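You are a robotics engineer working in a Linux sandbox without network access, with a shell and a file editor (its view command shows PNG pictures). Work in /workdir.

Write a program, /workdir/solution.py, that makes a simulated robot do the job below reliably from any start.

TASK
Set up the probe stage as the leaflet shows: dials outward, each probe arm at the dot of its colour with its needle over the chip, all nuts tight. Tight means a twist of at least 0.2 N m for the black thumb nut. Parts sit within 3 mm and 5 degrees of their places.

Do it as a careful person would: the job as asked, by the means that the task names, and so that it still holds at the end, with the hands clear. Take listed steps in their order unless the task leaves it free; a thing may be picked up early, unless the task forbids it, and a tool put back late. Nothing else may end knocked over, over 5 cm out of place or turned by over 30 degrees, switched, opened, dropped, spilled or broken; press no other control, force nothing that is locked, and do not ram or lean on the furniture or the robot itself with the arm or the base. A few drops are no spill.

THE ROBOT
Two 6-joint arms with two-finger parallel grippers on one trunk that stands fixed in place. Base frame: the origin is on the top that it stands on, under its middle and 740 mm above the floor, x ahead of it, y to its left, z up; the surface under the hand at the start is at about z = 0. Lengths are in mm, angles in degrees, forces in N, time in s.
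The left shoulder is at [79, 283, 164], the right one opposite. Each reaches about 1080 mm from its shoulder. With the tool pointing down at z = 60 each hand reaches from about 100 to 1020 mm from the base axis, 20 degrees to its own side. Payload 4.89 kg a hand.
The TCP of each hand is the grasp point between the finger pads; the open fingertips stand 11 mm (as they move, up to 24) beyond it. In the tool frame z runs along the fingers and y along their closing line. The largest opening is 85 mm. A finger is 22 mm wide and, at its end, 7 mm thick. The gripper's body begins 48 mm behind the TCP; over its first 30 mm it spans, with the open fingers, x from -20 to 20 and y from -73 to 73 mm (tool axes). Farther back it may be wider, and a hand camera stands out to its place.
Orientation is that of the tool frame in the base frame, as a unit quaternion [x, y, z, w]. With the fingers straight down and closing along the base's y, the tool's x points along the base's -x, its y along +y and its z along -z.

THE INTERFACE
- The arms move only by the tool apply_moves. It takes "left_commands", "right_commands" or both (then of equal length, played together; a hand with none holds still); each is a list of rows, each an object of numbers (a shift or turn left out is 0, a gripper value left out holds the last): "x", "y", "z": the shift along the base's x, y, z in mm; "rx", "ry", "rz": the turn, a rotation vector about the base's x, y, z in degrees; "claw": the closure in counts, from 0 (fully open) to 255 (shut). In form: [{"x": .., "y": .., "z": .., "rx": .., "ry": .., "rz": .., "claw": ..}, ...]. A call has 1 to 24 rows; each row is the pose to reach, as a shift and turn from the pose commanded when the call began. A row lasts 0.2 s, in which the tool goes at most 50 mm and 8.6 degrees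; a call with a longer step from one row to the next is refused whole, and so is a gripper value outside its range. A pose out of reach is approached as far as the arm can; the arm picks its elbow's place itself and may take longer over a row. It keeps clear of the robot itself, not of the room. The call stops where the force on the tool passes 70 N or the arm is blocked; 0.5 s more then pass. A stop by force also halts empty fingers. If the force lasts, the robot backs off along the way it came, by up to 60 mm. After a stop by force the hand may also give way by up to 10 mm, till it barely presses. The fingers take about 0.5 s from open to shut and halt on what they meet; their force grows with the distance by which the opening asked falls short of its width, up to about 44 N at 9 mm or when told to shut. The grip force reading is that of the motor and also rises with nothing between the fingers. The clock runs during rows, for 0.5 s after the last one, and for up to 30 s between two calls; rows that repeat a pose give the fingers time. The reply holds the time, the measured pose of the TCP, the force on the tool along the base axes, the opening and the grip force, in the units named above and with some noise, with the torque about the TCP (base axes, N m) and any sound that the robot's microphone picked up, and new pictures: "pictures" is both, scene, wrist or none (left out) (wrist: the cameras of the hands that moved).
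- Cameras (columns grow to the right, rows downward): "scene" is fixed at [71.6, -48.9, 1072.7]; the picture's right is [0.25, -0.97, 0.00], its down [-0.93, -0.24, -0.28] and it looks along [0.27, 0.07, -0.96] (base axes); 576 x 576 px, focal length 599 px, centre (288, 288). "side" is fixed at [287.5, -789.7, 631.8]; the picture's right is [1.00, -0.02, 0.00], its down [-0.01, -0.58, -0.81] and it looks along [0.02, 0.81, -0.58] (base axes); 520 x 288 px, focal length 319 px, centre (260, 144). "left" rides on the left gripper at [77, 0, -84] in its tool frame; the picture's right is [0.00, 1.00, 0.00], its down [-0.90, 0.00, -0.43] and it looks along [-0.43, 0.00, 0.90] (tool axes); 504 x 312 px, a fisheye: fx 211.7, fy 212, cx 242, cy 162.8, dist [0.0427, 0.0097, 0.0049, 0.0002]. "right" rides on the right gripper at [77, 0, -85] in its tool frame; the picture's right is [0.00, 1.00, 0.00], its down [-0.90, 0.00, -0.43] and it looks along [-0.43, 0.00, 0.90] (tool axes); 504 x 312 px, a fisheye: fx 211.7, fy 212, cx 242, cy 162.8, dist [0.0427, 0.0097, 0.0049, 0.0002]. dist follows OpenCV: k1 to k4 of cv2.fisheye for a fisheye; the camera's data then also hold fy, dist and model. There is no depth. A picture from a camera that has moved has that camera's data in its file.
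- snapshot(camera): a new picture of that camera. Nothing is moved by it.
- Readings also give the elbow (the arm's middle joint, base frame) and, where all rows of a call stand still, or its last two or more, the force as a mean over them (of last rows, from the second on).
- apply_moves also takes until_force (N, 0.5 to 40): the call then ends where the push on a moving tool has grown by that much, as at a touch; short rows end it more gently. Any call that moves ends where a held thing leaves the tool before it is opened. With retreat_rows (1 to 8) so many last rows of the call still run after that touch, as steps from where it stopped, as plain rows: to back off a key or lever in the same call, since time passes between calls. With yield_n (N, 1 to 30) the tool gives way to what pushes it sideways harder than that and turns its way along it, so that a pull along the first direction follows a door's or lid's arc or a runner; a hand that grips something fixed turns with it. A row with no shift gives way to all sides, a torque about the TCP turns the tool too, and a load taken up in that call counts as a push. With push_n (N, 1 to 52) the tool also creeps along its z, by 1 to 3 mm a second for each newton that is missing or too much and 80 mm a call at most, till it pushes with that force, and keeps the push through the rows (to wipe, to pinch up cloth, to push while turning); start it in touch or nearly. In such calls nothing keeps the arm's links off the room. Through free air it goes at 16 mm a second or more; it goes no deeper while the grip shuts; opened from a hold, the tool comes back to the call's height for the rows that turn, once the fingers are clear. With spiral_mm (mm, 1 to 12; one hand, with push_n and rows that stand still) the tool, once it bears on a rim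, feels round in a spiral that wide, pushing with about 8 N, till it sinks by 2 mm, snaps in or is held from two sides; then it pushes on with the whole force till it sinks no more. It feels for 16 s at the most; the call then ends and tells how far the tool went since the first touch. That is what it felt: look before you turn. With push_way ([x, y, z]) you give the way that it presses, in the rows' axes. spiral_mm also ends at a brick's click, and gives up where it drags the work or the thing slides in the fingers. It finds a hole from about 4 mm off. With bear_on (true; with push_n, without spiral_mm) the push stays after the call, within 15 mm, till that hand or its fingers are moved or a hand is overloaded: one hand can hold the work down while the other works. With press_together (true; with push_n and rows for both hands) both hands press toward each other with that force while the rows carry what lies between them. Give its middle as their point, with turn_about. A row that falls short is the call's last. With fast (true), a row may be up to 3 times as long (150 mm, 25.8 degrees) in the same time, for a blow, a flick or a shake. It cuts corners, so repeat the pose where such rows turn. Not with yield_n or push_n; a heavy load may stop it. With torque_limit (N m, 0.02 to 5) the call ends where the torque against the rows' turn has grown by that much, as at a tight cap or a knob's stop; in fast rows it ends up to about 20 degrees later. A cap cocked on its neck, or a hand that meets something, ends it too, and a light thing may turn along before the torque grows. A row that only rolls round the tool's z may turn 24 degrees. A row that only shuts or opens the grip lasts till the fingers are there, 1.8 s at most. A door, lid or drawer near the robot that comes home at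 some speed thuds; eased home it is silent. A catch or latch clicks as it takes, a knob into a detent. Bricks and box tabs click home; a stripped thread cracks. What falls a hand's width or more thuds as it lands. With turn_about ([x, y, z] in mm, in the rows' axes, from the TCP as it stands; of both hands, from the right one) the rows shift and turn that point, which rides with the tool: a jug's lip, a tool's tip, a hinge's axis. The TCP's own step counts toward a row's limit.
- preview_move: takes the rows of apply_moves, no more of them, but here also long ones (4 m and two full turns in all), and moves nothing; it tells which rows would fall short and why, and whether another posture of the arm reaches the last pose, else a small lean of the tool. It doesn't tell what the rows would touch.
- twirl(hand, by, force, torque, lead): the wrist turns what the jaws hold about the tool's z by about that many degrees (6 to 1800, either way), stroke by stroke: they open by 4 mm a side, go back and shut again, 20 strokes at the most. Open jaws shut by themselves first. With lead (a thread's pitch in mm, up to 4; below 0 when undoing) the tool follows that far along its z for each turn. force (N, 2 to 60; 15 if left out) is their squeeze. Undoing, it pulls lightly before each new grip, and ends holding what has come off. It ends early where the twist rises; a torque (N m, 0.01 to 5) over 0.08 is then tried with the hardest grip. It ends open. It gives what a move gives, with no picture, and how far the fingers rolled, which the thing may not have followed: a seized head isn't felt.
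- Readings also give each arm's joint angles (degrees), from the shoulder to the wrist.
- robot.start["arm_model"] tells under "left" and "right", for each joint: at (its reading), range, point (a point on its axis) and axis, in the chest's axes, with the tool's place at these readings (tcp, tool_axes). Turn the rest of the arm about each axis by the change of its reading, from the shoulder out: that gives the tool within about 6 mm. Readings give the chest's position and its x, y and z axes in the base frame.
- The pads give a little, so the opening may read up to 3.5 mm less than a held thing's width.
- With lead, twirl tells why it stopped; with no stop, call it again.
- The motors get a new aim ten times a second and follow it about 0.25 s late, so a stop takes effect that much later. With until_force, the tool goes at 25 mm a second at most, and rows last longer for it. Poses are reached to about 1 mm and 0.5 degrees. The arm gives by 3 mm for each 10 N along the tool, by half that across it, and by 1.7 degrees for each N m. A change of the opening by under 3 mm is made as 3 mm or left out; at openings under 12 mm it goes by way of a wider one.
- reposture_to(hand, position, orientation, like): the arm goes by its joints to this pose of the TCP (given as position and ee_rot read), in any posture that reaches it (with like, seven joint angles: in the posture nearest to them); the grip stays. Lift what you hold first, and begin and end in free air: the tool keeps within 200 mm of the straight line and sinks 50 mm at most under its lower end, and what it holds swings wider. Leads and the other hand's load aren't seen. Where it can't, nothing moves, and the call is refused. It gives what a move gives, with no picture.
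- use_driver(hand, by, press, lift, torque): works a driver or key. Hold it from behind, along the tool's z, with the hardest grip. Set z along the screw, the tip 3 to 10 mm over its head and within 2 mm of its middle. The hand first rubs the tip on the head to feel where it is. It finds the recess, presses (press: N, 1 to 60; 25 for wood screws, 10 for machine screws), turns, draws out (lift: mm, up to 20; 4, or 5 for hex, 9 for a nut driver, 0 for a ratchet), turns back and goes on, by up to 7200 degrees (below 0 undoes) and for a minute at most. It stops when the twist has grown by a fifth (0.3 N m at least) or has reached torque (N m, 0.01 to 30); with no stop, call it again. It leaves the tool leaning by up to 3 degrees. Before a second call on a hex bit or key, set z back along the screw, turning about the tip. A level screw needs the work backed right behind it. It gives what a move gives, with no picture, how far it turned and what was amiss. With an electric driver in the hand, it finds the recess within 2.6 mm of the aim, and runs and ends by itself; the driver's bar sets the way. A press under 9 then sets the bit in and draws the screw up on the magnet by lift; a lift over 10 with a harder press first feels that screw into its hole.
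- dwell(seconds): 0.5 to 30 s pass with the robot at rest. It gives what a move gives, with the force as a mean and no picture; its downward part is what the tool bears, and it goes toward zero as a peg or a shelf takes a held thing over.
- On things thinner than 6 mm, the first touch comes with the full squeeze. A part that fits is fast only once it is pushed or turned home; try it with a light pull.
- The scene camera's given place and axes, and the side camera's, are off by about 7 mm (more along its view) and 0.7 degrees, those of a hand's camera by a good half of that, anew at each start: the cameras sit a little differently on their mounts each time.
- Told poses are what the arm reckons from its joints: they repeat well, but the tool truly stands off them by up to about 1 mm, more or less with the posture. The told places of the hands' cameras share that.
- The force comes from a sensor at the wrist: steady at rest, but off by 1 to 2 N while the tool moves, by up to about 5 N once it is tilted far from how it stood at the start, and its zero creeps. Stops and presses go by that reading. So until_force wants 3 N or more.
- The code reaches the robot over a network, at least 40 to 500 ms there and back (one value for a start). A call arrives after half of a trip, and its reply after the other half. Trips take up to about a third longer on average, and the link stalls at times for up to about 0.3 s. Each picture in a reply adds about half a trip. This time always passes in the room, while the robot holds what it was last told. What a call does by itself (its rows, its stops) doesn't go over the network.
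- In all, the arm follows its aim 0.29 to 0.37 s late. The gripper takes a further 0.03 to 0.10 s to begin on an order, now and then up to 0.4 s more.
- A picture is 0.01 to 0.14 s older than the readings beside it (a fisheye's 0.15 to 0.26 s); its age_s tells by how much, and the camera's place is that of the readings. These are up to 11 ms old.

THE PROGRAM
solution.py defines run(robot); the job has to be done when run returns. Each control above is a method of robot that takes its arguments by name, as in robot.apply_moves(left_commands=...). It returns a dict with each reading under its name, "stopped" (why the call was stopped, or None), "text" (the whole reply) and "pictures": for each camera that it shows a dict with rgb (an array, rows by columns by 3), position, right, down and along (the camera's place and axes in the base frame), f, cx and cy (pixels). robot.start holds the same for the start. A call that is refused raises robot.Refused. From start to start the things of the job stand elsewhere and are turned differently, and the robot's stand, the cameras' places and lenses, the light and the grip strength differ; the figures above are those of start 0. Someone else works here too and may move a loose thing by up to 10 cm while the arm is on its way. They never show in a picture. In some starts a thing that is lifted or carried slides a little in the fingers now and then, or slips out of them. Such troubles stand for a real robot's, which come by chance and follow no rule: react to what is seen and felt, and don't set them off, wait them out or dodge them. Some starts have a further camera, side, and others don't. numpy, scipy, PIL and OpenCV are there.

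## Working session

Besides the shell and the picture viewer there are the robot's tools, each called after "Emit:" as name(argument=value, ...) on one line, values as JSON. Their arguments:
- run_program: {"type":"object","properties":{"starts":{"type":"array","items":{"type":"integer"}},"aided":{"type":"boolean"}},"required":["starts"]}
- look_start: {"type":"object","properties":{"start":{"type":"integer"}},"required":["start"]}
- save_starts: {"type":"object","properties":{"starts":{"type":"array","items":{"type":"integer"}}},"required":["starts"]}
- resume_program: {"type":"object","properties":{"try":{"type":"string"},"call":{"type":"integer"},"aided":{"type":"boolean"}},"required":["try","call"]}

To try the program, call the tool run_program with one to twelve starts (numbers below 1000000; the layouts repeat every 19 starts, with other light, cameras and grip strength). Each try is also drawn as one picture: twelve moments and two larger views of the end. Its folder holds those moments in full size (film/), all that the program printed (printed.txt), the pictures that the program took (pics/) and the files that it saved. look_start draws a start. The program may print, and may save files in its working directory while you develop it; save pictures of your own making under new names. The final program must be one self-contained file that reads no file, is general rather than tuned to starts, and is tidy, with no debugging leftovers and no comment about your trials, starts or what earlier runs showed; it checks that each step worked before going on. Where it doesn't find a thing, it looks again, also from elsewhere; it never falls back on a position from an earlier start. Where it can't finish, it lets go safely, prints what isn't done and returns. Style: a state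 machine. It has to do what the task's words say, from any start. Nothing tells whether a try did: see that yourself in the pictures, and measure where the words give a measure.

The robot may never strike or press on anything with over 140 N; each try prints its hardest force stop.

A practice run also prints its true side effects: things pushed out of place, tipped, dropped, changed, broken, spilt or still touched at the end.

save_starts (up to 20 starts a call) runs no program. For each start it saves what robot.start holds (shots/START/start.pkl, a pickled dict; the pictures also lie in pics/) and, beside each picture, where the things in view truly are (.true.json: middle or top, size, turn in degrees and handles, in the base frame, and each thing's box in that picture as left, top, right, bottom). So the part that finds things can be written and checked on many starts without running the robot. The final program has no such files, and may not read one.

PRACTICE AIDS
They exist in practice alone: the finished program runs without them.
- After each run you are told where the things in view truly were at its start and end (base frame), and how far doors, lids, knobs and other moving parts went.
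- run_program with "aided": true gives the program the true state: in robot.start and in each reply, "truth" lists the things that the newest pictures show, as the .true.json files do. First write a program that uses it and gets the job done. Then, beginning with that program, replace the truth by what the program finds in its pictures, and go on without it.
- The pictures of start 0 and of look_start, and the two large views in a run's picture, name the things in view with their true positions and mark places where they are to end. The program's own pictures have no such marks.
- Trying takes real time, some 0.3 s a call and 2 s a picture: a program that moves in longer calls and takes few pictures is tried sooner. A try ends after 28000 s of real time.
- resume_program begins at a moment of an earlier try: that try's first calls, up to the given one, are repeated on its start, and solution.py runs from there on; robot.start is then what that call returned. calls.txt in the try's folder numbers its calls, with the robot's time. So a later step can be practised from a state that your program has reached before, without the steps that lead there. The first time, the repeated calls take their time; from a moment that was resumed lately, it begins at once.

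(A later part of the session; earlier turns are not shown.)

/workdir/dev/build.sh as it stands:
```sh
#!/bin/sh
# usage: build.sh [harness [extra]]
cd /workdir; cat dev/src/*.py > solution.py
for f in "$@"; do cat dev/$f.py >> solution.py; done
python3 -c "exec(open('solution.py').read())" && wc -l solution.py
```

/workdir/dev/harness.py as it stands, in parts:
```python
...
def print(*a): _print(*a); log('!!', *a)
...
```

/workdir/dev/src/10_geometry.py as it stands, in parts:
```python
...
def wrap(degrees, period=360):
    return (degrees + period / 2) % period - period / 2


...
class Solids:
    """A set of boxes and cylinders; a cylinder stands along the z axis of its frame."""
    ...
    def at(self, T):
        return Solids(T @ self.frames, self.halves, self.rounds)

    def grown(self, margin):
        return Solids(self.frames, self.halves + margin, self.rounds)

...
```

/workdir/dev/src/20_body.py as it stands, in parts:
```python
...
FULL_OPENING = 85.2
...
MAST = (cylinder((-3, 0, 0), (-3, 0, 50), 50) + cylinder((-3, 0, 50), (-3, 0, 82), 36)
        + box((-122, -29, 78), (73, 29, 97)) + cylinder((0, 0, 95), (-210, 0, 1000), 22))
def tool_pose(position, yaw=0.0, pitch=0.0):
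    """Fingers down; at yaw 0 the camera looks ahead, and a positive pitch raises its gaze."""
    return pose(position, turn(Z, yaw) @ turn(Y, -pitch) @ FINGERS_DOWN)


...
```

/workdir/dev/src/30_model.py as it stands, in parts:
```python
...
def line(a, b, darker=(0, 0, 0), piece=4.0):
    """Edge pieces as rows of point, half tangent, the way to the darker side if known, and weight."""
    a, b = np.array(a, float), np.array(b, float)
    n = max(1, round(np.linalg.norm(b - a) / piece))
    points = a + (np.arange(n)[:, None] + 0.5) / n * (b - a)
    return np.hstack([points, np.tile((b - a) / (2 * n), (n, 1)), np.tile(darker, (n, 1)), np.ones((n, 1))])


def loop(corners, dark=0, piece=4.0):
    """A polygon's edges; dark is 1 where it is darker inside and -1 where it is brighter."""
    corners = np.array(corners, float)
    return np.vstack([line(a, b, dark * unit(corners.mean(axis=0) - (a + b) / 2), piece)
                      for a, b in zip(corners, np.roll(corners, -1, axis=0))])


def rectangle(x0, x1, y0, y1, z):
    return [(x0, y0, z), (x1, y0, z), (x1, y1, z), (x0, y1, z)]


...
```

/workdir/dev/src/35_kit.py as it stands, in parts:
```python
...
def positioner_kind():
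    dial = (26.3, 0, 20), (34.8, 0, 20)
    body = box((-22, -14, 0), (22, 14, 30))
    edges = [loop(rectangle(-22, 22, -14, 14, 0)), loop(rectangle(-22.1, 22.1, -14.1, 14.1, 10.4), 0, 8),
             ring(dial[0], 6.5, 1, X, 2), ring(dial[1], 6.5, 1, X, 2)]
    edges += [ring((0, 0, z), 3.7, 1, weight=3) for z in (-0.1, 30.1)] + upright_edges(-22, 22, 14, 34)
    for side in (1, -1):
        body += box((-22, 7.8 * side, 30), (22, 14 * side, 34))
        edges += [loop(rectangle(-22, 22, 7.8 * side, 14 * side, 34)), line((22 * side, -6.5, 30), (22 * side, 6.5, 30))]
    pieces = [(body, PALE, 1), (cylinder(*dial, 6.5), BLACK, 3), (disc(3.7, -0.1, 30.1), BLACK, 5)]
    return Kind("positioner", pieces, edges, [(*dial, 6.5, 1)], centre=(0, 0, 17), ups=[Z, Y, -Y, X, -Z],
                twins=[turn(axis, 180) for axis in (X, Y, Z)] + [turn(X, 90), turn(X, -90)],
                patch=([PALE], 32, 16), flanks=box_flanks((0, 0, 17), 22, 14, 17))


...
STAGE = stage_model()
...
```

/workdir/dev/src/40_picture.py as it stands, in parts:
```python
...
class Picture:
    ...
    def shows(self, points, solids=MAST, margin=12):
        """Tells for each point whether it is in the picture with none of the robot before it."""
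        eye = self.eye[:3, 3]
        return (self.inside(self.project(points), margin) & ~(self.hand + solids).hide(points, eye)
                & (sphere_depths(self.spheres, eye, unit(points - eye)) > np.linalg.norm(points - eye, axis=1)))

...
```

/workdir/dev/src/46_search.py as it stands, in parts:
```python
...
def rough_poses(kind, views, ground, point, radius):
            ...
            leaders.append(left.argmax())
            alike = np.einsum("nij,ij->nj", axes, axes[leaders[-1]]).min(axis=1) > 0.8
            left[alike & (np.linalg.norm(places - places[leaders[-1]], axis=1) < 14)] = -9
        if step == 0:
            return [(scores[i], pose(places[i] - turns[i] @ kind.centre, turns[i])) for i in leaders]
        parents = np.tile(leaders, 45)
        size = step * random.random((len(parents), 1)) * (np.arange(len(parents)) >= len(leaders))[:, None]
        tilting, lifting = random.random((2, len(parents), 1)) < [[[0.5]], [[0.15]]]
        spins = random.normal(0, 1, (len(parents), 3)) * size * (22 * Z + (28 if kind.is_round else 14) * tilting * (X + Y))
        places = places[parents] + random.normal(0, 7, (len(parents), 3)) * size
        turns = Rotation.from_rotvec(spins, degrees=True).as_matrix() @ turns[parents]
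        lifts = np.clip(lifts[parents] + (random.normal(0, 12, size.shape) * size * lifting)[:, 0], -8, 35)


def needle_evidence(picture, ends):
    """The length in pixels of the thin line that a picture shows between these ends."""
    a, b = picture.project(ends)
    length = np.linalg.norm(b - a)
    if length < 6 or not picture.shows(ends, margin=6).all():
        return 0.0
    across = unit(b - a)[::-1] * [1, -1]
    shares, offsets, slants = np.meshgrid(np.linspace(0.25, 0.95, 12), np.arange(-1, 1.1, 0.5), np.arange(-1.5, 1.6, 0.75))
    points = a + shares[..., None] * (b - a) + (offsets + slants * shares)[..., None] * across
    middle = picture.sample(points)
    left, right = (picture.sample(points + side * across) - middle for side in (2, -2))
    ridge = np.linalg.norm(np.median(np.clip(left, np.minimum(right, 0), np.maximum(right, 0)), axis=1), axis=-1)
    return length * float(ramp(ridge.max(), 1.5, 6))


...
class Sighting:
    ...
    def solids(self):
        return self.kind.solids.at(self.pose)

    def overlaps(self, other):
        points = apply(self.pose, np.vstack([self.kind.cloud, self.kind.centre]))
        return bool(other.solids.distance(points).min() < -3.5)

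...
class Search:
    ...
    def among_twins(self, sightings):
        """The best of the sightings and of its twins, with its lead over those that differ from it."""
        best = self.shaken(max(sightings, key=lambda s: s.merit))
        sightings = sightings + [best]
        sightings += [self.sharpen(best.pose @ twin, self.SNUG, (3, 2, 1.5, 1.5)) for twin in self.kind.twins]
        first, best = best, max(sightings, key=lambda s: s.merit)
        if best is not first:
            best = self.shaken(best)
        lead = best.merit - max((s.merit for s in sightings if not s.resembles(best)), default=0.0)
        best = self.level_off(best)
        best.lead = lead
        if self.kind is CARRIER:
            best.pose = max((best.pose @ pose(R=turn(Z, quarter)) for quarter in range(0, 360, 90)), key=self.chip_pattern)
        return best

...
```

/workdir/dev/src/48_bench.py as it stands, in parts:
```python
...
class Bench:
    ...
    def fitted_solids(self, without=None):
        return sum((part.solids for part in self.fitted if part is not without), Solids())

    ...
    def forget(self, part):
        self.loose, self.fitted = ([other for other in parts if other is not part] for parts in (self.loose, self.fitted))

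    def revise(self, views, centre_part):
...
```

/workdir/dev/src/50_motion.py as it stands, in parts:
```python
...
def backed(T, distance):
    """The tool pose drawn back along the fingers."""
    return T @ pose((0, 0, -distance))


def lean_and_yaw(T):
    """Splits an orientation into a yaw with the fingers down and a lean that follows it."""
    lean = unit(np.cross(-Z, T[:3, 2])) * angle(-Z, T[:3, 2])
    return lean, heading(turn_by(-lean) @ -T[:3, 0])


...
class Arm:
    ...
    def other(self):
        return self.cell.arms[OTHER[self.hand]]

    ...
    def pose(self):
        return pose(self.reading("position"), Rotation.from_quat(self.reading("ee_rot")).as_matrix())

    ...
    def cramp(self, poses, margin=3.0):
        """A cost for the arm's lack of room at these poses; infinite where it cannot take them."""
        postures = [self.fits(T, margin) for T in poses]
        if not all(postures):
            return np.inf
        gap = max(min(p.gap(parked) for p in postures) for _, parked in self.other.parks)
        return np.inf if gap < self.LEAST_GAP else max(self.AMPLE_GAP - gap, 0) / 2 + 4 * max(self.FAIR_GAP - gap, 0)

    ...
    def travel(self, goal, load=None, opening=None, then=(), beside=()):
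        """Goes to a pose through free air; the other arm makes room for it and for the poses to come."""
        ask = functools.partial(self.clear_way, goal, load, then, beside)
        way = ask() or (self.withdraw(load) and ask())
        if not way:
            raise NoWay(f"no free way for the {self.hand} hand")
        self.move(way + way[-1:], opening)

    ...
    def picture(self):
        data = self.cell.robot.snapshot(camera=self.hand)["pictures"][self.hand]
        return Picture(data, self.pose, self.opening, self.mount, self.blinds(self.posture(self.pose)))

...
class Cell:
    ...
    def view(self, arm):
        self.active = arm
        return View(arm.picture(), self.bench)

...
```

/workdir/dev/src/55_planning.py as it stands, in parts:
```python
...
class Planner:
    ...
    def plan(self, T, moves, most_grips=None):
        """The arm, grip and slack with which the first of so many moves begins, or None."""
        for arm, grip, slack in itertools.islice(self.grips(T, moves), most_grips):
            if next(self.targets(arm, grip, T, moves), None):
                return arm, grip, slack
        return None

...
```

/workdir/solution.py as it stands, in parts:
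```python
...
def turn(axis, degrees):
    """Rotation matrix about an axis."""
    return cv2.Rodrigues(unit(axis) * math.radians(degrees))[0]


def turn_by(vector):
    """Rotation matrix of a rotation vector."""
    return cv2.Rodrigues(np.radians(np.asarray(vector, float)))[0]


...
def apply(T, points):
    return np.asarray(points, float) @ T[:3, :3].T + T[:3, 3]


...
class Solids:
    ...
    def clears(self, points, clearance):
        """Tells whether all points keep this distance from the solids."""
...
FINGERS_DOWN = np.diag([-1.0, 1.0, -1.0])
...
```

```bash
cd /workdir && cat dev/src/60_job.py
```

```text
# --------------------------------------------------------------------------------------
# The job
# --------------------------------------------------------------------------------------

class Seat:
    """Where a part belongs, in the stage's frame; ledges are the heights over it at which the part may catch."""

    def __init__(self, kind, name, T, ledges):
        self.kind, self.name, self.pose, self.ledges = kind, name, T, ledges
        self.turns_freely = kind in (CHUCK, NUT)
        self.part, self.is_tight, self.is_done = None, False, False

    def poses(self, stage):
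        return [stage @ self.pose @ pose(R=turn(Z, yaw)) for yaw in (range(0, 360, 30) if self.turns_freely else [0])]

    def misfit(self, stage, part):
        """How far a part is off sideways and in height, and by what angles it is tilted and turned."""
        T = inverse(stage @ self.pose) @ part.pose
        offset = apply(T, self.kind.centre) - self.kind.centre
        return math.hypot(*offset[:2]), offset[2], angle(T[:3, 2], Z), 0.0 if self.turns_freely else heading(T[:, 0])

    def holds(self, stage, part):
        if part is None or part.kind is not self.kind:
            return False
        aside, above, tilt, twist = self.misfit(stage, part)
        lowest, highest = (-NUT_TRAVEL - 2.5, 3.5) if self.kind is NUT else (-2.5, 2.3)
        return aside < 2.4 and lowest < above < highest and tilt < (10 if self.kind.is_round else 6) and abs(twist) < 4.5


NUT_TRAVEL, NUT_PITCH, NUT_TORQUE = 7.5, 1.25, 0.3
THREAD_END = 69.0


def leaflet_steps(colours):
    """The seats, step by step as the leaflet lists them."""
    chuck = Seat(CHUCK, "the chuck", pose((0, 0, PLATE_TOP)), [8.0])
    carrier = Seat(CARRIER, "the chip carrier", pose((0, 0, PLATE_TOP + 12), turn(Z, -90)), [4.0])
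    stations = []
    for direction, colour in zip(STATIONS, colours):
        stack = ((POSITIONER, PLATE_TOP, [PLATE_TOP + 6]), (PROBE_ARMS[colour], PLATE_TOP + 30, [PLATE_TOP + 34]),
                 (NUT, PLATE_TOP + 42 + NUT_TRAVEL, []))
        stations.append([Seat(kind, f"the {kind.name} at the {COLOUR_NAMES[colour]} dot", station_frame(direction, z),
                              [level - z for level in (STUD_TOP, THREAD_END, *guides) if level > z])
                         for kind, z, guides in stack])
    return [[chuck], [carrier], *zip(*stations)]


def creeping(T, height, ledges):
    """Poses from a height straight down to a little under T, in short steps where a touch is likely."""
    way = []
    while height > -3.5:
        height -= np.clip(min(abs(height - 1 - ledge) for ledge in (*ledges, 0)) - 1.5, 1, 4)
        way.append(shifted(T, height * Z))
    return way


class Hold:
    """A part between the fingers of an arm."""

    SLIDES = list(itertools.product(((0, 0), (4, 0), (-4, 0), (0, 3.5)), (0, 9, -9, 20, -20)))

    def __init__(self, arm, kind, planned, slack):
        self.arm, self.kind, self.planned, self.slack = arm, kind, planned, slack
        self.grip, self.origin = planned, arm.pose

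    @property
    def pose(self):
        return self.arm.pose @ inverse(self.grip.pose)

    @property
    def load(self):
        return apply(inverse(self.grip.pose), self.kind.feet)

    @property
    def is_firm(self):
        return -4.0 < self.arm.opening - self.grip.width < 2.5

    @property
    def has_slid(self):
        d = difference(self.planned.pose, self.grip.pose)
        return np.linalg.norm(d[:3]) > 4.5 or np.linalg.norm(d[3:5]) > 9

    def measure(self, bench):
        """Looks where the part sits in the fingers; a slide straight along the line of sight is not believed."""
        if not self.is_firm:
            raise Setback(f"the {self.kind.name} has left the fingers")
        view, tool = self.arm.cell.view(self.arm), self.arm.pose
        search, fits = bench.search(self.kind, [view]), []
        pivot = tool @ pose((0, 0, fingertip(self.grip.width) - 4))
        sight = unit(apply(inverse(pivot), view.eye))
        for (aside, out), pitch in self.SLIDES:
            spreads = (0.6 if out else 2.0, 0.8, 1.2 if out else 0.4, 0.7, 3.0, 3.0 if self.kind is CARRIER else 0.7)
            start = nudged(pivot, (aside, 0, out, 0, pitch, 0)) @ inverse(pivot) @ self.pose
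            fit = search.sharpen(start, spreads, (3, 2, 1.5, 1.5), tool[:3, :3])
            slide = (inverse(pivot) @ fit.pose @ inverse(self.pose) @ pivot)[:3, 3]
            unseen = abs(slide @ sight) - 1.4 * abs(slide @ np.cross(sight, Y))
            fits.append((fit.merit - 25 * bool(fits) - 40 * max(unseen - 1, 0), fit))
        best = max(fits, key=lambda item: item[0])[1]
        if best.support < 0.3:
            raise Setback(f"the {self.kind.name} is not seen where the fingers should hold it")
        self.grip = Grip(inverse(best.pose) @ tool, self.grip.width, 0.0)
        return view

    def height_over(self, target):
        return self.pose[2, 3] - target[2, 3]

    def lower(self, target, ledges, force):
        """Takes the part straight down toward a pose until it touches something."""
        self.arm.follow(creeping(target @ self.grip.pose, self.height_over(target), ledges), until_force=force)
        if not self.is_firm:
            raise Setback(f"the {self.kind.name} has left the fingers")

    def sink(self, target, ledges):
        """Lowers the part and feels its way past what it catches on; tells whether it got home."""
        halfway = min(ledges[-1] / 2 + 0.2, 3)
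        for _ in range(len(ledges) + 2):
            self.lower(target, ledges, 7)
            caught_at = self.height_over(target)
            if caught_at < halfway - 1.3:
                return True
            is_held = self.arm.cell.call("apply_moves", **self.arm.rows([self.arm.pose] * 2),
                                         push_n=9, spiral_mm=5, push_way=[0, 0, -1])
            if self.height_over(target) > caught_at - 1.5:
                return caught_at < halfway + bool(is_held)
            target = shifted(self.pose, -self.height_over(target) * Z)
        return False

    def lift(self, distance):
        self.arm.move(steps(self.arm.pose, shifted(self.arm.pose, distance * Z), 10))


State = enum.Enum("State", "LOCATE CALIBRATE SURVEY CHOOSE SEARCH INSPECT APPROACH MAKE_ROOM GRASP CARRY SET_DOWN "
                           "INSERT CHECK TIGHTEN RECOVER REVIEW FINISH")


class Job:
    """The state machine: each state is the method of its name, and returns the next state."""

    MOST_SETBACKS, MOST_SURVEYS, MOST_STATES = 12, 3, 600

    def __init__(self, robot):
        self.robot, self.cell = robot, Cell(robot)
        self.bench, self.steps = self.cell.bench, []
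        self.open_seats, self.seat, self.part = [], None, None
        self.hold, self.planner, self.plan, self.target = None, None, None, None
        self.stage_in_doubt, self.lost_at, self.in_the_way, self.last_view = True, None, False, None
        self.setbacks, self.surveys, self.troubles, self.banned = 0, 0, [], []

    def run(self):
        state = State.LOCATE
        try:
            for _ in range(self.MOST_STATES):
                state = self.advance(state)
                if state is State.FINISH:
                    break
        finally:
            self.finish()

    def advance(self, state):
        try:
            return getattr(self, state.name.lower())()
        except (Setback, self.robot.Refused) as setback:
            print(f"{state.name.lower()}: {setback}")
            self.count_setback()
            return State.RECOVER if self.setbacks < self.MOST_SETBACKS else State.FINISH

    def count_setback(self):
        """Counts the setbacks since the last part was fitted, and notes where they came about."""
        self.setbacks += 1
        if self.part is not None:
            self.troubles.append(self.part.centre)

    def locate(self):
        """Finds the stage."""
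        for arm in self.cell.arms.values():
            if arm.pose[2, 3] < 335:
                arm.move(steps(arm.pose, shifted(arm.pose, (340 - arm.pose[2, 3]) * Z)))
        for hand, place in (("left", (290, 60, 300)), ("right", (290, -110, 320)), ("left", (290, 200, 330)),
                            ("right", (320, 0, 380))):
            arm = self.cell.active = self.cell.arms[hand]
            try:
                arm.travel(tool_pose(place), opening=FULL_OPENING)
            except NoWay:
                continue
            stage = find_stage(arm.picture())
            if stage is not None:
                self.bench.place_stage(stage)
                self.cell.update_room()
                return State.CALIBRATE
        raise Setback("the stage is not in sight")

    def calibrate(self):
        """Measures the stage and how each camera sits on its mount, and reads the dots."""
        stages, all_pictures = [], []
        for arm in sorted(self.cell.arms.values(), key=lambda arm: arm is not self.cell.active):
            side, middle, pictures = SIDE[arm.hand], self.bench.stage[:3, 3], []
            facing = heading(middle - arm.linkage.base) + 15 * side
            for aside, yaw, height in ((0, -100, 135), (0, 0, 135), (0, 100, 135), (110, 60, 230), (0, 50, 170), (0, -50, 170)):
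                if len(pictures) < 4:
                    try:
                        arm.travel(tool_pose(middle + [0, side * aside, height], facing + side * yaw), opening=FULL_OPENING)
                    except NoWay:
                        continue
                    pictures.append(arm.picture())
            if len(pictures) < 3:
                raise NoWay(f"the {arm.hand} camera cannot look at the stage from enough sides")
            mount, stage, support = calibrate(pictures, self.bench.stage, self.bench.fitted_solids())
            if support < 0.45:
                raise Setback(f"the {arm.hand} camera's pictures do not agree on the stage")
            self.cell.active, arm.mount = arm, mount
            stages.append(stage)
            all_pictures += pictures
        self.bench.place_stage(between(*stages, 0.5))
        if not self.steps:
            self.bench.board = self.bench.stage
            self.steps = leaflet_steps(dot_colours(all_pictures, self.bench.stage))
        self.stage_in_doubt = False
        self.cell.update_room()
        return State.SURVEY

    def cover(self, spots, distance, views):
        """Adds views until each spot is seen from two sides."""
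        for spot in spots:
            for _ in range(2):
                showing = [view for view in views if view.picture.shows(spot[None], MAST + STAGE.core.at(self.bench.stage))[0]
                           and np.linalg.norm(view.eye - spot) < distance + 100 and angle(view.eye - spot, Z) < 48]
                view = self.cell.look_at(spot, distance, (20, 5, 35), showing) if len(showing) < 2 else None
                if view is None:
                    break
                views.append(view)
        return views

    def survey(self):
        """Looks all over the bench for the parts; farther and closer if that has been in vain."""
        y0, side = self.bench.board[1, 3], SIDE[self.cell.active.hand]
        xs, ys = ((450, 320, 180, 40), (90, 230, 380)) if not self.surveys else ((500, 380, 260, 130, 0, -100), (50, 190, 330, 480))
        spots = [np.array([x, y0 + way * y, 15.0]) for way in (side, -side) for row, y in enumerate(ys) for x in xs[::(-1) ** row]]
        spots = [spot + (PLATE.at(self.bench.stage).distance(spot)[0] < 10) * 50 * Z for spot in spots
                 if self.cell.furniture.distance(spot)[0] > 10
                 and all(np.linalg.norm((spot - arm.linkage.base)[:2]) > 110 for arm in self.cell.arms.values())]
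        views = self.cover(spots, 300 - 25 * self.surveys, [])
        self.bench.loose = []
        self.bench.find_leaflet(views)
        reach = 520 + 120 * bool(self.surveys)
        self.bench.take_stock(views, (420 - reach, reach + 20, y0 - reach, y0 + reach))
        self.cell.update_room()
        self.surveys += 1
        return State.CHOOSE

    def choose(self):
        """Picks the next part within the first step of the leaflet that is not done."""
        self.seat, self.part, self.in_the_way = None, None, False
        open_steps = ([seat for seat in step if not seat.is_done] for step in self.steps)
        self.open_seats = next(filter(None, open_steps), [])
        if not self.open_seats:
            return State.REVIEW
        self.seat = next((seat for seat in self.open_seats if seat.part), None)
        if self.seat:
            return State.CHECK
        parts = [part for part in self.bench.loose if any(seat.kind is part.kind for seat in self.open_seats)]
        if parts:
            self.part = min(parts, key=self.effort)
            return State.INSPECT
        return State.SURVEY if self.surveys < self.MOST_SURVEYS else State.FINISH

    def effort(self, part):
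        """Near parts come first; those that lie badly, under others or where something went wrong come last."""
        others = sum((other.solids for other in self.bench.loose if other is not part), Solids())
        covered = not others.clears(apply(shifted(part.pose, 8 * Z), part.kind.cloud), 1)
        return (np.linalg.norm(part.centre - self.cell.active.pose[:3, 3]) + 300 * (part.pose[2, 2] < 0.9) + 500 * covered
                + 400 * sum(np.linalg.norm(part.centre - place) < 40 for place in self.troubles))

    def search(self):
        """Looks round the place where a part was lost; if that was near the chip carrier, it needs a new check."""
        place, self.lost_at = np.r_[self.lost_at[:2], 0.0], None
        place[2] = self.bench.ground().under(place) + 12
        missing, views = sum(map(self.bench.missing, Bench.STOCK)), []
        for spots in ([place], circle(place, 100, 4)):
            self.cover(spots, 230, views)
            self.bench.take_stock(views, (place[0] - 190, place[0] + 190, place[1] - 190, place[1] + 190))
            if sum(map(self.bench.missing, Bench.STOCK)) < missing:
                break
        self.cell.update_room()
        if np.linalg.norm(place - self.bench.stage[:3, 3]) < 90:
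            self.steps[1][0].is_done = False
        return State.CHOOSE

    def look_closely(self, part, views):
        """Adds close views until they leave no doubt about a part's pose; returns its sighting, or None."""
        found = None
        for count in range(len(views), 5):
            from_side = part.kind.needle is not None and count % 2
            view = self.cell.look_at(part.centre, 170, (55, 45, 35) if from_side else (35, 20, 50), views,
                                     part.pose[:3, 0] if from_side else None)
            views += [view] if view else []
            if count > 0:
                found = self.bench.search(part.kind, views, part).around(part.centre, 14, [part.pose])
                if view is None or (found.lead > 30 if found else count > 1):
                    break
        return found

    def inspect(self):
        """Measures the chosen part, and sees whether its neighbours still lie as they did."""
< truncated lines 305-311 >
...f.part = found
        self.bench.loose = [other for other in self.bench.loose if not (other.kind is found.kind and other.overlaps(found))]
        self.bench.loose.append(found)
        self.seat = next((seat for seat in self.open_seats if seat.holds(self.bench.stage, found)), None)
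        if self.seat:
            self.seat.part = found
            return State.CHECK
        self.bench.revise(views, found)
        self.cell.update_room()
        return State.APPROACH

    def make_plan(self):
        seats = [T for seat in self.open_seats if seat.kind is self.part.kind and not self.in_the_way
                 for T in seat.poses(self.bench.stage)]
        self.planner = Planner(self.cell, self.part, seats, self.banned)
        return self.planner.shortest_plan(self.part.pose)

    def approach(self):
        """Brings the fingers before the part, by the best plan that the robot has room for."""
        for _ in range(6):
            self.plan = self.make_plan()
            if self.plan is None:
                break
            arm, grip = self.plan.arm, self.plan.grip
            tool, self.cell.active = self.part.pose @ grip.pose, arm
            arm.set_opening(grip.width + self.plan.slack)
            try:
                arm.travel(backed(tool, HOVER), then=[tool, self.cell.lifted(tool, arm.opening)])
                return State.GRASP
            except NoWay:
                self.banned.append((arm, tool))
        return State.MAKE_ROOM

    def make_room(self):
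        """Turns to a neighbour that may keep the fingers from the part, or else pushes the part into the open."""
        self.count_setback()
        cloud = apply(self.part.pose, self.part.kind.cloud)
        gaps = [(other.solids.distance(cloud).min(), other) for other in self.bench.loose if other is not self.part]
        gap, nearest = min(gaps, key=lambda item: item[0], default=(np.inf, None))
        is_hemmed_in = self.cell.elbow_room(self.part.centre) < 70
        if is_hemmed_in and self.shove():
            return State.SEARCH
        if gap < 45 and not self.in_the_way:
            self.part, self.in_the_way = nearest, True
            return State.INSPECT
        if not is_hemmed_in and self.shove():
            return State.SEARCH
        self.banned = []
        raise Setback(f"there is no way to take the {self.part.kind.name}")

    def shove(self):
        """Slides the part along before the shut fingertips; tells whether there was a way to do so."""
        for arm, way in itertools.islice(self.planner.shoves(self.part.pose), 16):
            self.cell.active = arm
            arm.set_opening(0)
            try:
                arm.travel(backed(way[0], HOVER), then=way[::3] + [backed(way[-1], HOVER)])
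            except NoWay:
                continue
            if arm.follow(steps(arm.pose, way[0], 4), until_force=5):
                raise Setback(f"the fingers touched something on their way to the {self.part.kind.name}")
            arm.follow(way[1:], until_force=10)
            self.lost_at = self.part.centre + (arm.pose - way[0])[:3, 3]
            self.bench.forget(self.part)
            loose = shifted(arm.pose, 4 * unit((way[0] - way[-1])[:3, 3] * [1, 1, 0]))
            arm.move([loose] + steps(loose, backed(loose, HOVER), 12))
            return True
        return False

    def grasp(self):
        """Takes the part and lifts it."""
        (_, arm, grip, slack), part = self.plan, self.part
        spreads = (1.5, 1.5, 0.3, 0.3, 0.3, 0.1 if part.kind in (CHUCK, NUT) else 1.5)
        seen = self.bench.search(part.kind, [self.cell.view(arm)], part).sharpen(part.pose, spreads, (3, 2, 1.5, 1.5))
        if not seen.is_plausible or np.linalg.norm(seen.centre - part.centre) > 3.5:
            raise Setback(f"the {part.kind.name} is not where it was seen")
        tool = seen.pose @ grip.pose
        arm.move(steps(arm.pose, backed(tool, 25), 15))
        stopped = arm.follow(steps(arm.pose, tool, 3) + [tool], until_force=6)
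        if stopped and np.linalg.norm(arm.pose[:3, 3] - tool[:3, 3]) > 2:
            self.banned.append((arm, tool))
            raise Setback(f"the fingers touched something on their way to the {part.kind.name}")
        arm.set_opening(0)
        hold = Hold(arm, part.kind, grip, slack)
        if not hold.is_firm:
            self.banned.append((arm, tool))
            arm.set_opening(grip.width + slack)
            raise Setback(f"the fingers did not close on the {part.kind.name} as they should")
        self.hold = hold
        self.bench.forget(part)
        over_plate = PLATE.at(self.bench.stage).grown(15).distance(part.centre * [1, 1, 0])[0] < 0
        height = max(LIFT, STUD_TOP + 12 - apply(part.pose, part.kind.feet)[:, 2].min()) if over_plate else LIFT
        arm.move(steps(arm.pose, self.cell.lifted(arm.pose, grip.width, height), 10))
        self.cell.update_room()
        return State.CARRY

    def carry(self):
        """Brings the part over its seat, or over a place from which it can be taken in a better way."""
        hold = self.hold
        hold.measure(self.bench)
        grip = hold.grip if hold.has_slid else hold.planned
        for is_seat, self.target, hold.slack in self.planner.destinations(hold.arm, grip, hold.pose, self.plan.moves):
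            self.seat = self.seat_at(self.target) if is_seat else None
            hover = shifted(self.target, (self.seat.ledges[0] + 12 if is_seat else 18) * Z)
            try:
                tool = self.target @ hold.grip.pose
                hold.arm.travel(hover @ hold.grip.pose, hold.load, then=[tool, backed(tool, HOVER)])
            except NoWay:
                continue
            return State.INSERT if is_seat else State.SET_DOWN
        self.banned.append((hold.arm, hold.origin))
        raise NoWay(f"the {hold.kind.name} cannot be brought to its place as it is held")

    def seat_at(self, T):
        return min((seat for seat in self.open_seats if seat.kind is self.hold.kind),
                   key=lambda seat: np.linalg.norm((self.bench.stage @ seat.pose - T)[:3, 3]))

    def let_go(self):
        """Opens the fingers and draws back; returns the part as it should lie now."""
        hold, self.hold = self.hold, None
        part = Sighting(hold.kind, hold.pose)
        self.bench.loose.append(part)
        hold.arm.set_opening(hold.grip.width + hold.slack)
        hold.arm.move(steps(hold.arm.pose, backed(hold.arm.pose, HOVER), 12) + [backed(hold.arm.pose, HOVER)])
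        return part

    def set_down(self):
        """Puts the part down on the board."""
        hold = self.hold
        hold.measure(self.bench)
        hold.arm.move(steps(hold.arm.pose, shifted(self.target, 10 * Z) @ hold.grip.pose, 10))
        hold.lower(self.target, [], 4)
        self.part = self.let_go()
        self.cell.update_room()
        return State.CHOOSE if self.in_the_way else State.INSPECT

    def stage_as_seen(self, views):
        """The stage's pose by these views alone, which takes out most of the arm's own error."""
        others = self.bench.fitted_solids() + (self.hold.kind.solids.at(self.hold.pose).grown(1) if self.hold else Solids())
        stage, support = fit_pose([view.picture for view in views], STAGE, self.bench.stage,
                                  (1.5, 1.5, 0.3, 0.03, 0.03, 0.4), (4, 3, 2, 1.5, 1.5), others)
        if support < 0.33:
            self.stage_in_doubt = True
            raise Setback("the stage is not where it was")
        return stage

    def line_up(self):
        """Brings the part just above its pin, rim or stud; returns the pose that it is to be lowered to."""
        hold = self.hold
        for _ in range(3):
            view = hold.measure(self.bench)
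            target = self.stage_as_seen([view]) @ inverse(self.bench.stage) @ self.target
            tool = shifted(target, (self.seat.ledges[0] + 6) * Z) @ hold.grip.pose
            if angle(tool[:3, 2], -Z) > Planner.STEEPEST_AT_SEAT + 15 or not hold.arm.fits(tool):
                raise Setback(f"the {hold.kind.name} has turned in the fingers")
            aside, twist = np.linalg.norm((tool - hold.arm.pose)[:2, 3]), difference(hold.arm.pose, tool)[3:]
            hold.arm.move(steps(hold.arm.pose, tool, 8, 4) + [tool])
            if aside < 2 and np.linalg.norm(twist) < 3:
                break
        return target

    def insert(self):
        """Lowers the part into its seat, and lets go once it has sunk home."""
        hold, seat = self.hold, self.seat
        for _ in range(3):
            target = self.line_up()
            if hold.sink(target, seat.ledges):
                seat.part = self.let_go()
                self.last_view = self.cell.view(hold.arm)
                return State.CHECK
            hold.lift(max(seat.ledges[0] + 10 - hold.height_over(target), 5))
        raise Setback(f"{seat.name} does not go into its place")

    def check(self):
        """Sees whether the part sits as it should; if not, it counts as loose again."""
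        seat, bench = self.seat, self.bench
        views, self.last_view = [self.last_view] if self.last_view else [], None
        found = self.look_closely(seat.part, views)
        stage = self.stage_as_seen(views)
        bench.place_stage(stage)
        bench.forget(seat.part)
        if not seat.holds(stage, found):
            self.lost_at, seat.part, seat.is_tight = None if found else seat.part.centre, None, False
            bench.loose += [found] if found else []
            raise Setback(f"{seat.name} does not sit as it should")
        above = seat.misfit(stage, found)[1] if seat.kind is NUT else 0.0
        seat.part = Sighting(seat.kind, shifted(bench.stage @ seat.pose, above * Z))
        bench.fitted.append(seat.part)
        self.cell.update_room()
        if seat.kind is NUT and not (seat.is_tight and above < 2.3 - NUT_TRAVEL):
            return State.TIGHTEN
        seat.is_done, self.setbacks, self.surveys, self.banned = True, 0, 0, []
        return State.CHOOSE

    def reach_nut(self):
        """Puts the open fingers of one hand round the nut on its stud; returns the arm."""
        place = apply(self.seat.part.pose, (0, 0, 5 + fingertip(26)))
        options = []
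        for arm, yaw in itertools.product(self.cell.arms.values(), range(0, 360, 30)):
            sweep = [tool_pose(place, yaw + roll) for roll in range(-120, 121, 60)]
            options.append((arm.cramp(sweep, margin=-180) + 10 * (arm is not self.cell.active) + arm.cramp(sweep[2:3], 20)
                            + 0.02 * abs(wrap(yaw - lean_and_yaw(arm.pose)[1])), arm, sweep))
        for cost, arm, sweep in sorted(options, key=lambda option: option[0])[:4]:
            try:
                arm.travel(backed(sweep[2], 30), opening=40, then=sweep[2:3], beside=sweep)
            except NoWay:
                continue
            search = self.bench.search(NUT, [self.cell.view(arm)], self.seat.part)
            nut = search.sharpen(self.seat.part.pose, (1.5, 1.5, 0.2, 0.1, 0.1, 0.1), (3, 2, 1.5, 1.5))
            if not nut.is_plausible:
                raise Setback(f"{self.seat.name} is not where it was seen")
            tool = shifted(sweep[2], (nut.centre - self.seat.part.centre) * [1, 1, 0])
            if arm.follow(steps(arm.pose, tool, 4) + [tool], until_force=6):
                raise Setback("the fingers touched something on their way to the nut")
            return arm
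        raise NoWay(f"no hand can get at {self.seat.name}")

    def tighten(self):
        """Screws the nut down until the wrist feels the twist that is asked for."""
        seat = self.seat
        was_stuck, seat.is_tight = seat.is_tight, False
        arm = self.reach_nut()
        top = arm.pose[2, 3]
        if was_stuck:
            self.count_setback()
            self.cell.call("twirl", hand=arm.hand, by=-240, force=15, lead=-NUT_PITCH)
        for _ in range(6):
            stopped = self.cell.call("twirl", hand=arm.hand, by=1200, force=15, torque=NUT_TORQUE, lead=NUT_PITCH)
            if stopped or top - arm.pose[2, 3] > NUT_TRAVEL + 2:
                break
        seat.is_tight = bool(stopped) and "rose to the torque" in stopped
        seat.part.pose = shifted(seat.part.pose, (arm.pose[2, 3] - top) * Z)
        arm.set_opening(40)
        arm.move(steps(arm.pose, backed(arm.pose, HOVER), 12) + [backed(arm.pose, HOVER)])
        if not seat.is_tight:
            raise Setback(f"{seat.name} has not come tight")
        self.last_view = self.cell.view(arm)
        return State.CHECK

    def recover(self):
        """Gets the hand free and empty, so that the step can begin anew."""
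        hold, arm, self.last_view = self.hold, self.cell.active, None
        if hold and hold.is_firm:
            self.put_back()
        elif hold:
            self.hold, self.lost_at = None, hold.pose[:3, 3]
            arm.set_opening(hold.grip.width + hold.slack)
        if not self.cell.skyline.clears(apply(arm.pose, hand_points(0.0)[0]), 0):
            arm.follow(steps(arm.pose, backed(arm.pose, 40), 10), until_force=15)
        self.cell.update_room()
        if self.stage_in_doubt:
            return State.LOCATE
        return State.CHOOSE if self.lost_at is None else State.SEARCH

    def put_back(self):
        """Sets the held part down on a free place, else where it came from, else where the hand is."""
        hold, failed = self.hold, self.hold.pose
        places = Planner(self.cell, Sighting(hold.kind, failed), [], []).destinations(hold.arm, hold.grip, failed, 1)
        for tool in [T @ hold.grip.pose for _, T, _ in places] + [hold.origin]:
            try:
                hold.arm.travel(shifted(tool, 25 * Z), hold.load, then=[tool])
                break
            except NoWay:
                continue
        height = apply(hold.pose, hold.kind.feet)[:, 2].min()
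        hold.lower(shifted(hold.pose, -height * Z), [BOARD_TOP, PLATE_TOP], 4)
        self.let_go()

    def review(self):
        """Takes a last look at the chip carrier and at the nuts, which hold all the rest."""
        for seat in (*self.steps[1], *self.steps[-1]):
            views = []
            found = self.look_closely(seat.part, views)
            seat.is_done = seat.holds(self.stage_as_seen(views), found)
        return State.FINISH

    def finish(self):
        """Lets go of whatever is held, takes both hands clear and tells what is not done."""
        for action in [self.put_back] * bool(self.hold) + [arm.withdraw for arm in self.cell.arms.values()]:
            try:
                action()
            except (Setback, self.robot.Refused) as setback:
                print(f"finish: {setback}")
        undone = [seat.name for step in self.steps for seat in step if not seat.is_done] if self.steps else ["everything"]
        print("Not done: " + ", ".join(undone) if undone else "The probe stage is set up and all nuts are tight.")


def run(robot):
    Job(robot).run()
```

```bash
cd /workdir && cp -r dev/src dev/src_bak4 && python3 - <<'EOF'
import ast
def sub(f, a, b):
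    p='dev/src/'+f; s=open(p).read(); assert s.count(a)==1,(f,a,s.count(a)); open(p,'w').write(s.replace(a,b))
before = ast.dump(ast.parse(''.join(open('dev/src/'+f).read() for f in sorted(__import__('os').listdir('dev/src')) if f.endswith('.py'))))
sub('35_kit.py', "edges += [loop(rectangle(-22, 22, 7.8 * side, 14 * side, 34)), line((22 * side, -6.5, 30), (22 * side, 6.5, 30))]",
    "edges += [loop(rectangle(-22, 22, 7.8 * side, 14 * side, 34)),\n                  line((22 * side, -6.5, 30), (22 * side, 6.5, 30))]")
sub('46_search.py', "spins = random.normal(0, 1, (len(parents), 3)) * size * (22 * Z + (28 if kind.is_round else 14) * tilting * (X + Y))",
    "spins = (random.normal(0, 1, (len(parents), 3)) * size\n                 * (22 * Z + (28 if kind.is_round else 14) * tilting * (X + Y)))")
sub('46_search.py', "np.meshgrid(np.linspace(0.25, 0.95, 12), np.arange(-1, 1.1, 0.5), np.arange(-1.5, 1.6, 0.75))",
    "np.meshgrid(np.linspace(0.25, 0.95, 12), np.arange(-1, 1.1, 0.5),\n                                          np.arange(-1.5, 1.6, 0.75))")
sub('46_search.py', "for quarter in range(0, 360, 90)), key=self.chip_pattern)", "for quarter in range(0, 360, 90)),\n                            key=self.chip_pattern)")
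sub('48_bench.py', "if other is not part] for parts in (self.loose, self.fitted))", "if other is not part]\n                                   for parts in (self.loose, self.fitted))")
sub('60_job.py', "return aside < 2.4 and lowest < above < highest and tilt < (10 if self.kind.is_round else 6) and abs(twist) < 4.5",
    "return (aside < 2.4 and lowest < above < highest and tilt < (10 if self.kind.is_round else 6)\n                and abs(twist) < 4.5)")
sub('60_job.py', "(0, 100, 135), (110, 60, 230), (0, 50, 170), (0, -50, 170)):", "(0, 100, 135), (110, 60, 230),\n                                       (0, 50, 170), (0, -50, 170)):")
sub('60_job.py', "arm.travel(tool_pose(middle + [0, side * aside, height], facing + side * yaw), opening=FULL_OPENING)",
    "arm.travel(tool_pose(middle + [0, side * aside, height], facing + side * yaw),\n                                   opening=FULL_OPENING)")
sub('60_job.py', "showing = [view for view in views if view.picture.shows(spot[None], MAST + STAGE.core.at(self.bench.stage))[0]",
    "showing = [view for view in views\n                           if view.picture.shows(spot[None], MAST + STAGE.core.at(self.bench.stage))[0]")
sub('60_job.py', "xs, ys = ((450, 320, 180, 40), (90, 230, 380)) if not self.surveys else ((500, 380, 260, 130, 0, -100), (50, 190, 330, 480))",
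    "xs, ys = (((450, 320, 180, 40), (90, 230, 380)) if not self.surveys else\n                  ((500, 380, 260, 130, 0, -100), (50, 190, 330, 480)))")
sub('60_job.py', "for way in (side, -side) for row, y in enumerate(ys) for x in xs[::(-1) ** row]]", "for way in (side, -side)\n                 for row, y in enumerate(ys) for x in xs[::(-1) ** row]]")
sub('60_job.py', "+ 300 * (part.pose[2, 2] < 0.9) + 500 * covered\n                + 400", "+ 300 * (part.pose[2, 2] < 0.9)\n                + 500 * covered + 400")
sub('60_job.py', "self.bench.loose = [other for other in self.bench.loose if not (other.kind is found.kind and other.overlaps(found))]",
    "self.bench.loose = [other for other in self.bench.loose\n                            if not (other.kind is found.kind and other.overlaps(found))]")
sub('60_job.py', "others = self.bench.fitted_solids() + (self.hold.kind.solids.at(self.hold.pose).grown(1) if self.hold else Solids())",
    "held = self.hold.kind.solids.at(self.hold.pose).grown(1) if self.hold else Solids()\n        others = self.bench.fitted_solids() + held")
sub('60_job.py', "+ 10 * (arm is not self.cell.active) + arm.cramp(sweep[2:3], 20)\n                            + 0.02 * abs(wrap(yaw - lean_and_yaw(arm.pose)[1])), arm, sweep))",
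    "+ 10 * (arm is not self.cell.active)\n                            + arm.cramp(sweep[2:3], 20) + 0.02 * abs(wrap(yaw - lean_and_yaw(arm.pose)[1])),\n                            arm, sweep))")
sub('60_job.py', "undone = [seat.name for step in self.steps for seat in step if not seat.is_done] if self.steps else [\"everything\"]",
    "undone = ([seat.name for step in self.steps for seat in step if not seat.is_done] if self.steps else\n                  [\"everything\"])")
EOF
sed -n 138,144p dev/src/50_motion.py; sed -n 164,172p dev/src/50_motion.py; echo ----; sed -n 18,23p dev/src/55_planning.py; sed -n 68,75p dev/src/55_planning.py; sed -n 168,188p dev/src/55_planning.py; sed -n 222,224p dev/src/55_planning.py
```

```text
            for share in np.arange(1, count + 1) / count:
                place, lean = (turn(Z, share * arc) @ (p + share * (turn(Z, -arc) @ q - p))
                               for p, q in ((a, b), (lean_a, lean_b)))
                place += bulge * math.sin(np.pi * share) * unit(place * [1, 1, 0])
                way.append(backed(pose(base + place, turn_by(lean) @ turn(Z, yaw_a + share * spin) @ FINGERS_DOWN), -back))
            yield way

        for gap, level in itertools.product(gaps, levels):
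            A, B = (T if level is None else shifted(T, (level - T[2, 3]) * Z) for T in (start, goal))
            rise = steps(start, A, 35) if A[2, 3] > start[2, 3] + 0.5 else []
            sink = steps(B, goal, 35) if B[2, 3] > goal[2, 3] + 0.5 else []
            if self.posture(A) and self.posture(B) and all(
                    self.is_free(way, T, other, gap, BODY_POINTS, self.cell.furniture, 2) for way, T in ((rise, start), (sink, B))):
                for way in self.sweeps(A, B):
                    if self.is_free(way, A, other, gap, points, self.cell.skyline, 6):
                        yield rise + way + sink
----
    width, least, ample = 2 * half[1], *((4.0, 8.0) if is_round else (45.0, min(21 * half[2], 280.0)))
    zone = np.insert((2 * spread(500, 2) - 1) * [half[0], half[2]], 1, 0, axis=1)
    size = 2 * half[2] * (1 if is_round else 2 * half[0])
    for pitch, offset in itertools.product(range(0, 360, 15), (0, -4, 4, -8.5, 8.5) if is_round else (0, -11, 11, -19, 19)):
        R = turn(Y, pitch) @ FINGERS_DOWN
        aside = offset * (R[:, 0] if is_round else X)
                and all(self.cell.furniture.clears(apply(at, BODY_POINTS), 4) for at in above)):
            return None
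        for slack in self.SLACKS:
            pad_points, body_points = hand_points(grip.width + slack)
            if all(self.obstacles.clears(apply(at, pad_points), self.clearance) and with_part.clears(apply(at, body_points), 4)
                   for at in (backed(tool, distance) for distance in (0, 14, 30, HOVER))):
                return slack
        return None
            spin = heading(target[:3, :3] @ grip.pose[:3, 1]) - heading(T[:3, :3] @ grip.pose[:3, 1])
            return np.linalg.norm(target[:3, 3] - T[:3, 3]) + 1.5 * abs(wrap(spin))

        ups, steepest = self.next_ups(grip.pose, moves)
        ups = sorted((up for up in ups if self.lean(grip.pose, up, 10) < steepest + 8), key=self.least_moves)
        for up in ups:
            cramped, rest = 0, (round(abs(up[0]) + abs(up[1]) if self.kind.is_round else up[0] + 2 * up[1]), up[2], moves)
            for target in sorted(self.seats if self.is_last(moves) else self.resting_poses(up), key=effort):
                key = target.round(1).tobytes(), moves
                if cramped > 12 or self.dead_ends[rest] > 8 or self.patience <= 0:
                    break
                if not self.finishes.get(key, True) or self.cramp(arm, target @ grip.pose) > (40 if moves == 1 else 6):
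                    continue
                slack = self.slack(target, grip)
                cramped += slack is None
                if slack is not None and key not in self.finishes:
                    self.finishes[key] = moves == 1 or self.plan(target, moves - 1, 80 if self.kind.is_round else 20) is not None
                    self.dead_ends[rest] += -np.inf if self.finishes[key] else 1
                if slack is not None and self.finishes[key]:
                    yield target, slack

    def shove_way(self, T, shift, tool, aside):
        """Tool poses that take the shut fingertips from behind the part along a shift, just over the ground; or None."""
        pad_points, body_points = hand_points(0.0)
```

```bash
cd /workdir && python3 - <<'EOF'
def sub(f, a, b):
    p='dev/src/'+f; s=open(p).read(); assert s.count(a)==1,(f,a,s.count(a)); open(p,'w').write(s.replace(a,b))
sub('50_motion.py', "                way.append(backed(pose(base + place, turn_by(lean) @ turn(Z, yaw_a + share * spin) @ FINGERS_DOWN), -back))",
 "                R = turn_by(lean) @ turn(Z, yaw_a + share * spin) @ FINGERS_DOWN\n                way.append(backed(pose(base + place, R), -back))")
sub('50_motion.py', "self.cell.furniture, 2) for way, T in ((rise, start), (sink, B))):", "self.cell.furniture, 2)\n                    for way, T in ((rise, start), (sink, B))):")
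sub('55_planning.py', "    for pitch, offset in itertools.product(range(0, 360, 15), (0, -4, 4, -8.5, 8.5) if is_round else (0, -11, 11, -19, 19)):",
 "    offsets = (0, -4, 4, -8.5, 8.5) if is_round else (0, -11, 11, -19, 19)\n    for pitch, offset in itertools.product(range(0, 360, 15), offsets):")
sub('55_planning.py', "self.clearance) and with_part.clears(apply(at, body_points), 4)", "self.clearance)\n                   and with_part.clears(apply(at, body_points), 4)")
sub('55_planning.py', "            cramped, rest = 0, (round(abs(up[0]) + abs(up[1]) if self.kind.is_round else up[0] + 2 * up[1]), up[2], moves)",
 "            side = round(abs(up[0]) + abs(up[1]) if self.kind.is_round else up[0] + 2 * up[1])\n            cramped, rest = 0, (side, up[2], moves)")
sub('55_planning.py', "                    self.finishes[key] = moves == 1 or self.plan(target, moves - 1, 80 if self.kind.is_round else 20) is not None",
 "                    self.finishes[key] = (moves == 1 or\n                                          self.plan(target, moves - 1, 80 if self.kind.is_round else 20) is not None)")
sub('55_planning.py', '"""Tool poses that take the shut fingertips from behind the part along a shift, just over the ground; or None."""',
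 '"""Tool poses that take the shut fingertips along a shift from behind the part, close to the ground; or None."""')
EOF
awk 'length>120 {print FILENAME":"FNR": "length}' dev/src/*.py; sed -n 14,36p dev/src/55_planning.py; sed -n 125,147p dev/src/50_motion.py; sh dev/build.sh
python3 - <<'EOF'
import ast,re,collections
src=open('/workdir/solution.py').read(); t=ast.parse(src)
uses=collections.Counter()
for n in ast.walk(t):
    if isinstance(n,ast.Name) and isinstance(n.ctx,ast.Load): uses[n.id]+=1
    if isinstance(n,ast.Attribute) and isinstance(n.ctx,ast.Load): uses[n.attr]+=1
    if isinstance(n,ast.keyword) and n.arg: pass
defs=set()
for n in ast.walk(t):
    if isinstance(n,(ast.FunctionDef,ast.ClassDef)): defs.add(n.name)
    if isinstance(n,ast.Name) and isinstance(n.ctx,ast.Store): defs.add(n.id)
    if isinstance(n,ast.Attribute) and isinstance(n.ctx,ast.Store): defs.add(n.attr)
    if isinstance(n,ast.alias): defs.add((n.asname or n.name).split('.')[0])
print(sorted(d for d in defs if not uses[d] and not d.startswith('_')))
# unused locals / args per function
for f in ast.walk(t):
    if isinstance(f,ast.FunctionDef):
        st={n.id for n in ast.walk(f) if isinstance(n,ast.Name) and isinstance(n.ctx,ast.Store)}|{a.arg for a in f.args.args}
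        ld={n.id for n in ast.walk(f) if isinstance(n,ast.Name) and isinstance(n.ctx,ast.Load)}
        u=st-ld-{'_','self'}
        if u: print(f.name,f.lineno,u)
EOF
```

```text
def flank_grips(half, is_round):
    """Tool poses in the frame of a gripping zone, with their costs; the pads have to cover enough of it."""
    width, least, ample = 2 * half[1], *((4.0, 8.0) if is_round else (45.0, min(21 * half[2], 280.0)))
    zone = np.insert((2 * spread(500, 2) - 1) * [half[0], half[2]], 1, 0, axis=1)
    size = 2 * half[2] * (1 if is_round else 2 * half[0])
    offsets = (0, -4, 4, -8.5, 8.5) if is_round else (0, -11, 11, -19, 19)
    for pitch, offset in itertools.product(range(0, 360, 15), offsets):
        R = turn(Y, pitch) @ FINGERS_DOWN
        aside = offset * (R[:, 0] if is_round else X)
        local = (zone - aside) @ R
        covers = []
        for depth in np.arange(local[:, 2].min() + 3.5, local[:, 2].max() + 8, max(half[2] / 5, 1)):
            covers.append(size * np.mean((np.abs(local[:, 0]) < 9.5) & (np.abs(local[:, 2] - depth + 19) < 18)))
            if covers[-1] >= least:
                cost = 25 * max(1 - covers[-1] / ample, 0) + abs(offset)
                for flip in (np.eye(3), turn(Z, 180)):
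                    yield pose(aside + (depth - fingertip(width)) * R[:, 2], R @ flip), cost
            if covers[-1] >= ample or (len(covers) > 1 and least <= covers[-1] <= covers[-2]):
                break


    def sweeps(self, A, B):
        """Ways from A to B: straight, with the wrist going round the arm's base, and wide round it."""
        base, wrist = self.linkage.base * [1, 1, 0], self.linkage.hand
        (lean_a, yaw_a), (lean_b, yaw_b) = lean_and_yaw(A), lean_and_yaw(B)
        joints_a, joints_b = self.posture(A).joints, self.posture(B).joints
        swing = -SIDE[self.hand] * (joints_b[0] - joints_a[0])
        spin = wrap(yaw_b - yaw_a)
        spin += 360 * round((swing + SIDE[self.hand] * (joints_b[5] - joints_a[5]) - spin) / 360)
        for back, arc, bulge in ((0, 0, 0), (wrist, swing, 0), (wrist, swing, 70), (wrist, swing, 160)):
            a, b = (backed(T, back)[:3, 3] - base for T in (A, B))
            length = np.linalg.norm(B[:3, 3] - A[:3, 3]) * (1 + 0.6 * abs(arc) / 180) + 3 * bulge
            count = max(1, math.ceil(length / 42), math.ceil(math.hypot(spin, *(lean_b - lean_a)) / 7.8))
            way = []
            for share in np.arange(1, count + 1) / count:
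                place, lean = (turn(Z, share * arc) @ (p + share * (turn(Z, -arc) @ q - p))
                               for p, q in ((a, b), (lean_a, lean_b)))
                place += bulge * math.sin(np.pi * share) * unit(place * [1, 1, 0])
                R = turn_by(lean) @ turn(Z, yaw_a + share * spin) @ FINGERS_DOWN
                way.append(backed(pose(base + place, R), -back))
            yield way

    def is_free(self, way, start, other, gap, points, solids, clearance):
        """Tells whether the arm can follow these poses with this gap, and the hand's points clear of the solids."""
2477 solution.py
['approach', 'carry', 'check', 'choose', 'grasp', 'inspect', 'locate', 'make_room', 'on_level', 'recover', 'review', 'set_down', 'survey', 'tighten']
reach_nut 2381 {'cost'}
```

```bash
cd /workdir && grep -n "on_level" -A8 dev/src/*.py | head -30; grep -n "on_level" dev/*.py | head; sed -i 's/for cost, arm, sweep in sorted(options/for _, arm, sweep in sorted(options/' dev/src/60_job.py; cat dev/all20.sh; sed -n 1,14p dev/src/00_head.py
```

```text
dev/src/40_picture.py:42:    def on_level(self, pixels, height):
dev/src/40_picture.py-43-        """Where the rays of these pixels meet a level plane."""
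dev/src/40_picture.py-44-        rays = self.rays(pixels)
dev/src/40_picture.py-45-        return self.eye[:3, 3] + rays * (height - self.eye[2, 3]) / np.minimum(rays[..., 2:], -0.05)
dev/src/40_picture.py-46-
dev/src/40_picture.py-47-    def inside(self, pixels, margin=4):
dev/src/40_picture.py-48-        return (np.all((pixels > margin) & (pixels < self.size - 1 - margin), axis=-1)
dev/src/40_picture.py-49-                & (np.linalg.norm((pixels - self.centre) / self.focal, axis=-1) < self.FIELD))
dev/src/40_picture.py-50-
#!/bin/sh
cd /workdir; for k in ${@:-0 1 2 3 4 5 6 7 8 9 10 11 12 13 14 15 16 17 18}; do echo $k; done | OMP_NUM_THREADS=1 OPENBLAS_NUM_THREADS=1 xargs -P2 -I{} sh -c 'timeout 200 python3 dev/t20.py {} > /tmp/o{}.txt 2>&1; echo "{}: $(grep -v "^The probe\|calls" /tmp/o{}.txt | sort | uniq -c | tr -s " " | cut -c1-90 | tr "\n" ";") previews refused $(grep -c refused /tmp/mock{}.txt)"'
"""Sets up the probe stage: chuck, chip carrier, positioners, probe arms and thumb nuts."""

import collections
import enum
import functools
import heapq
import itertools
import math

import cv2
import numpy as np
from scipy import ndimage
from scipy.spatial.transform import Rotation
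```

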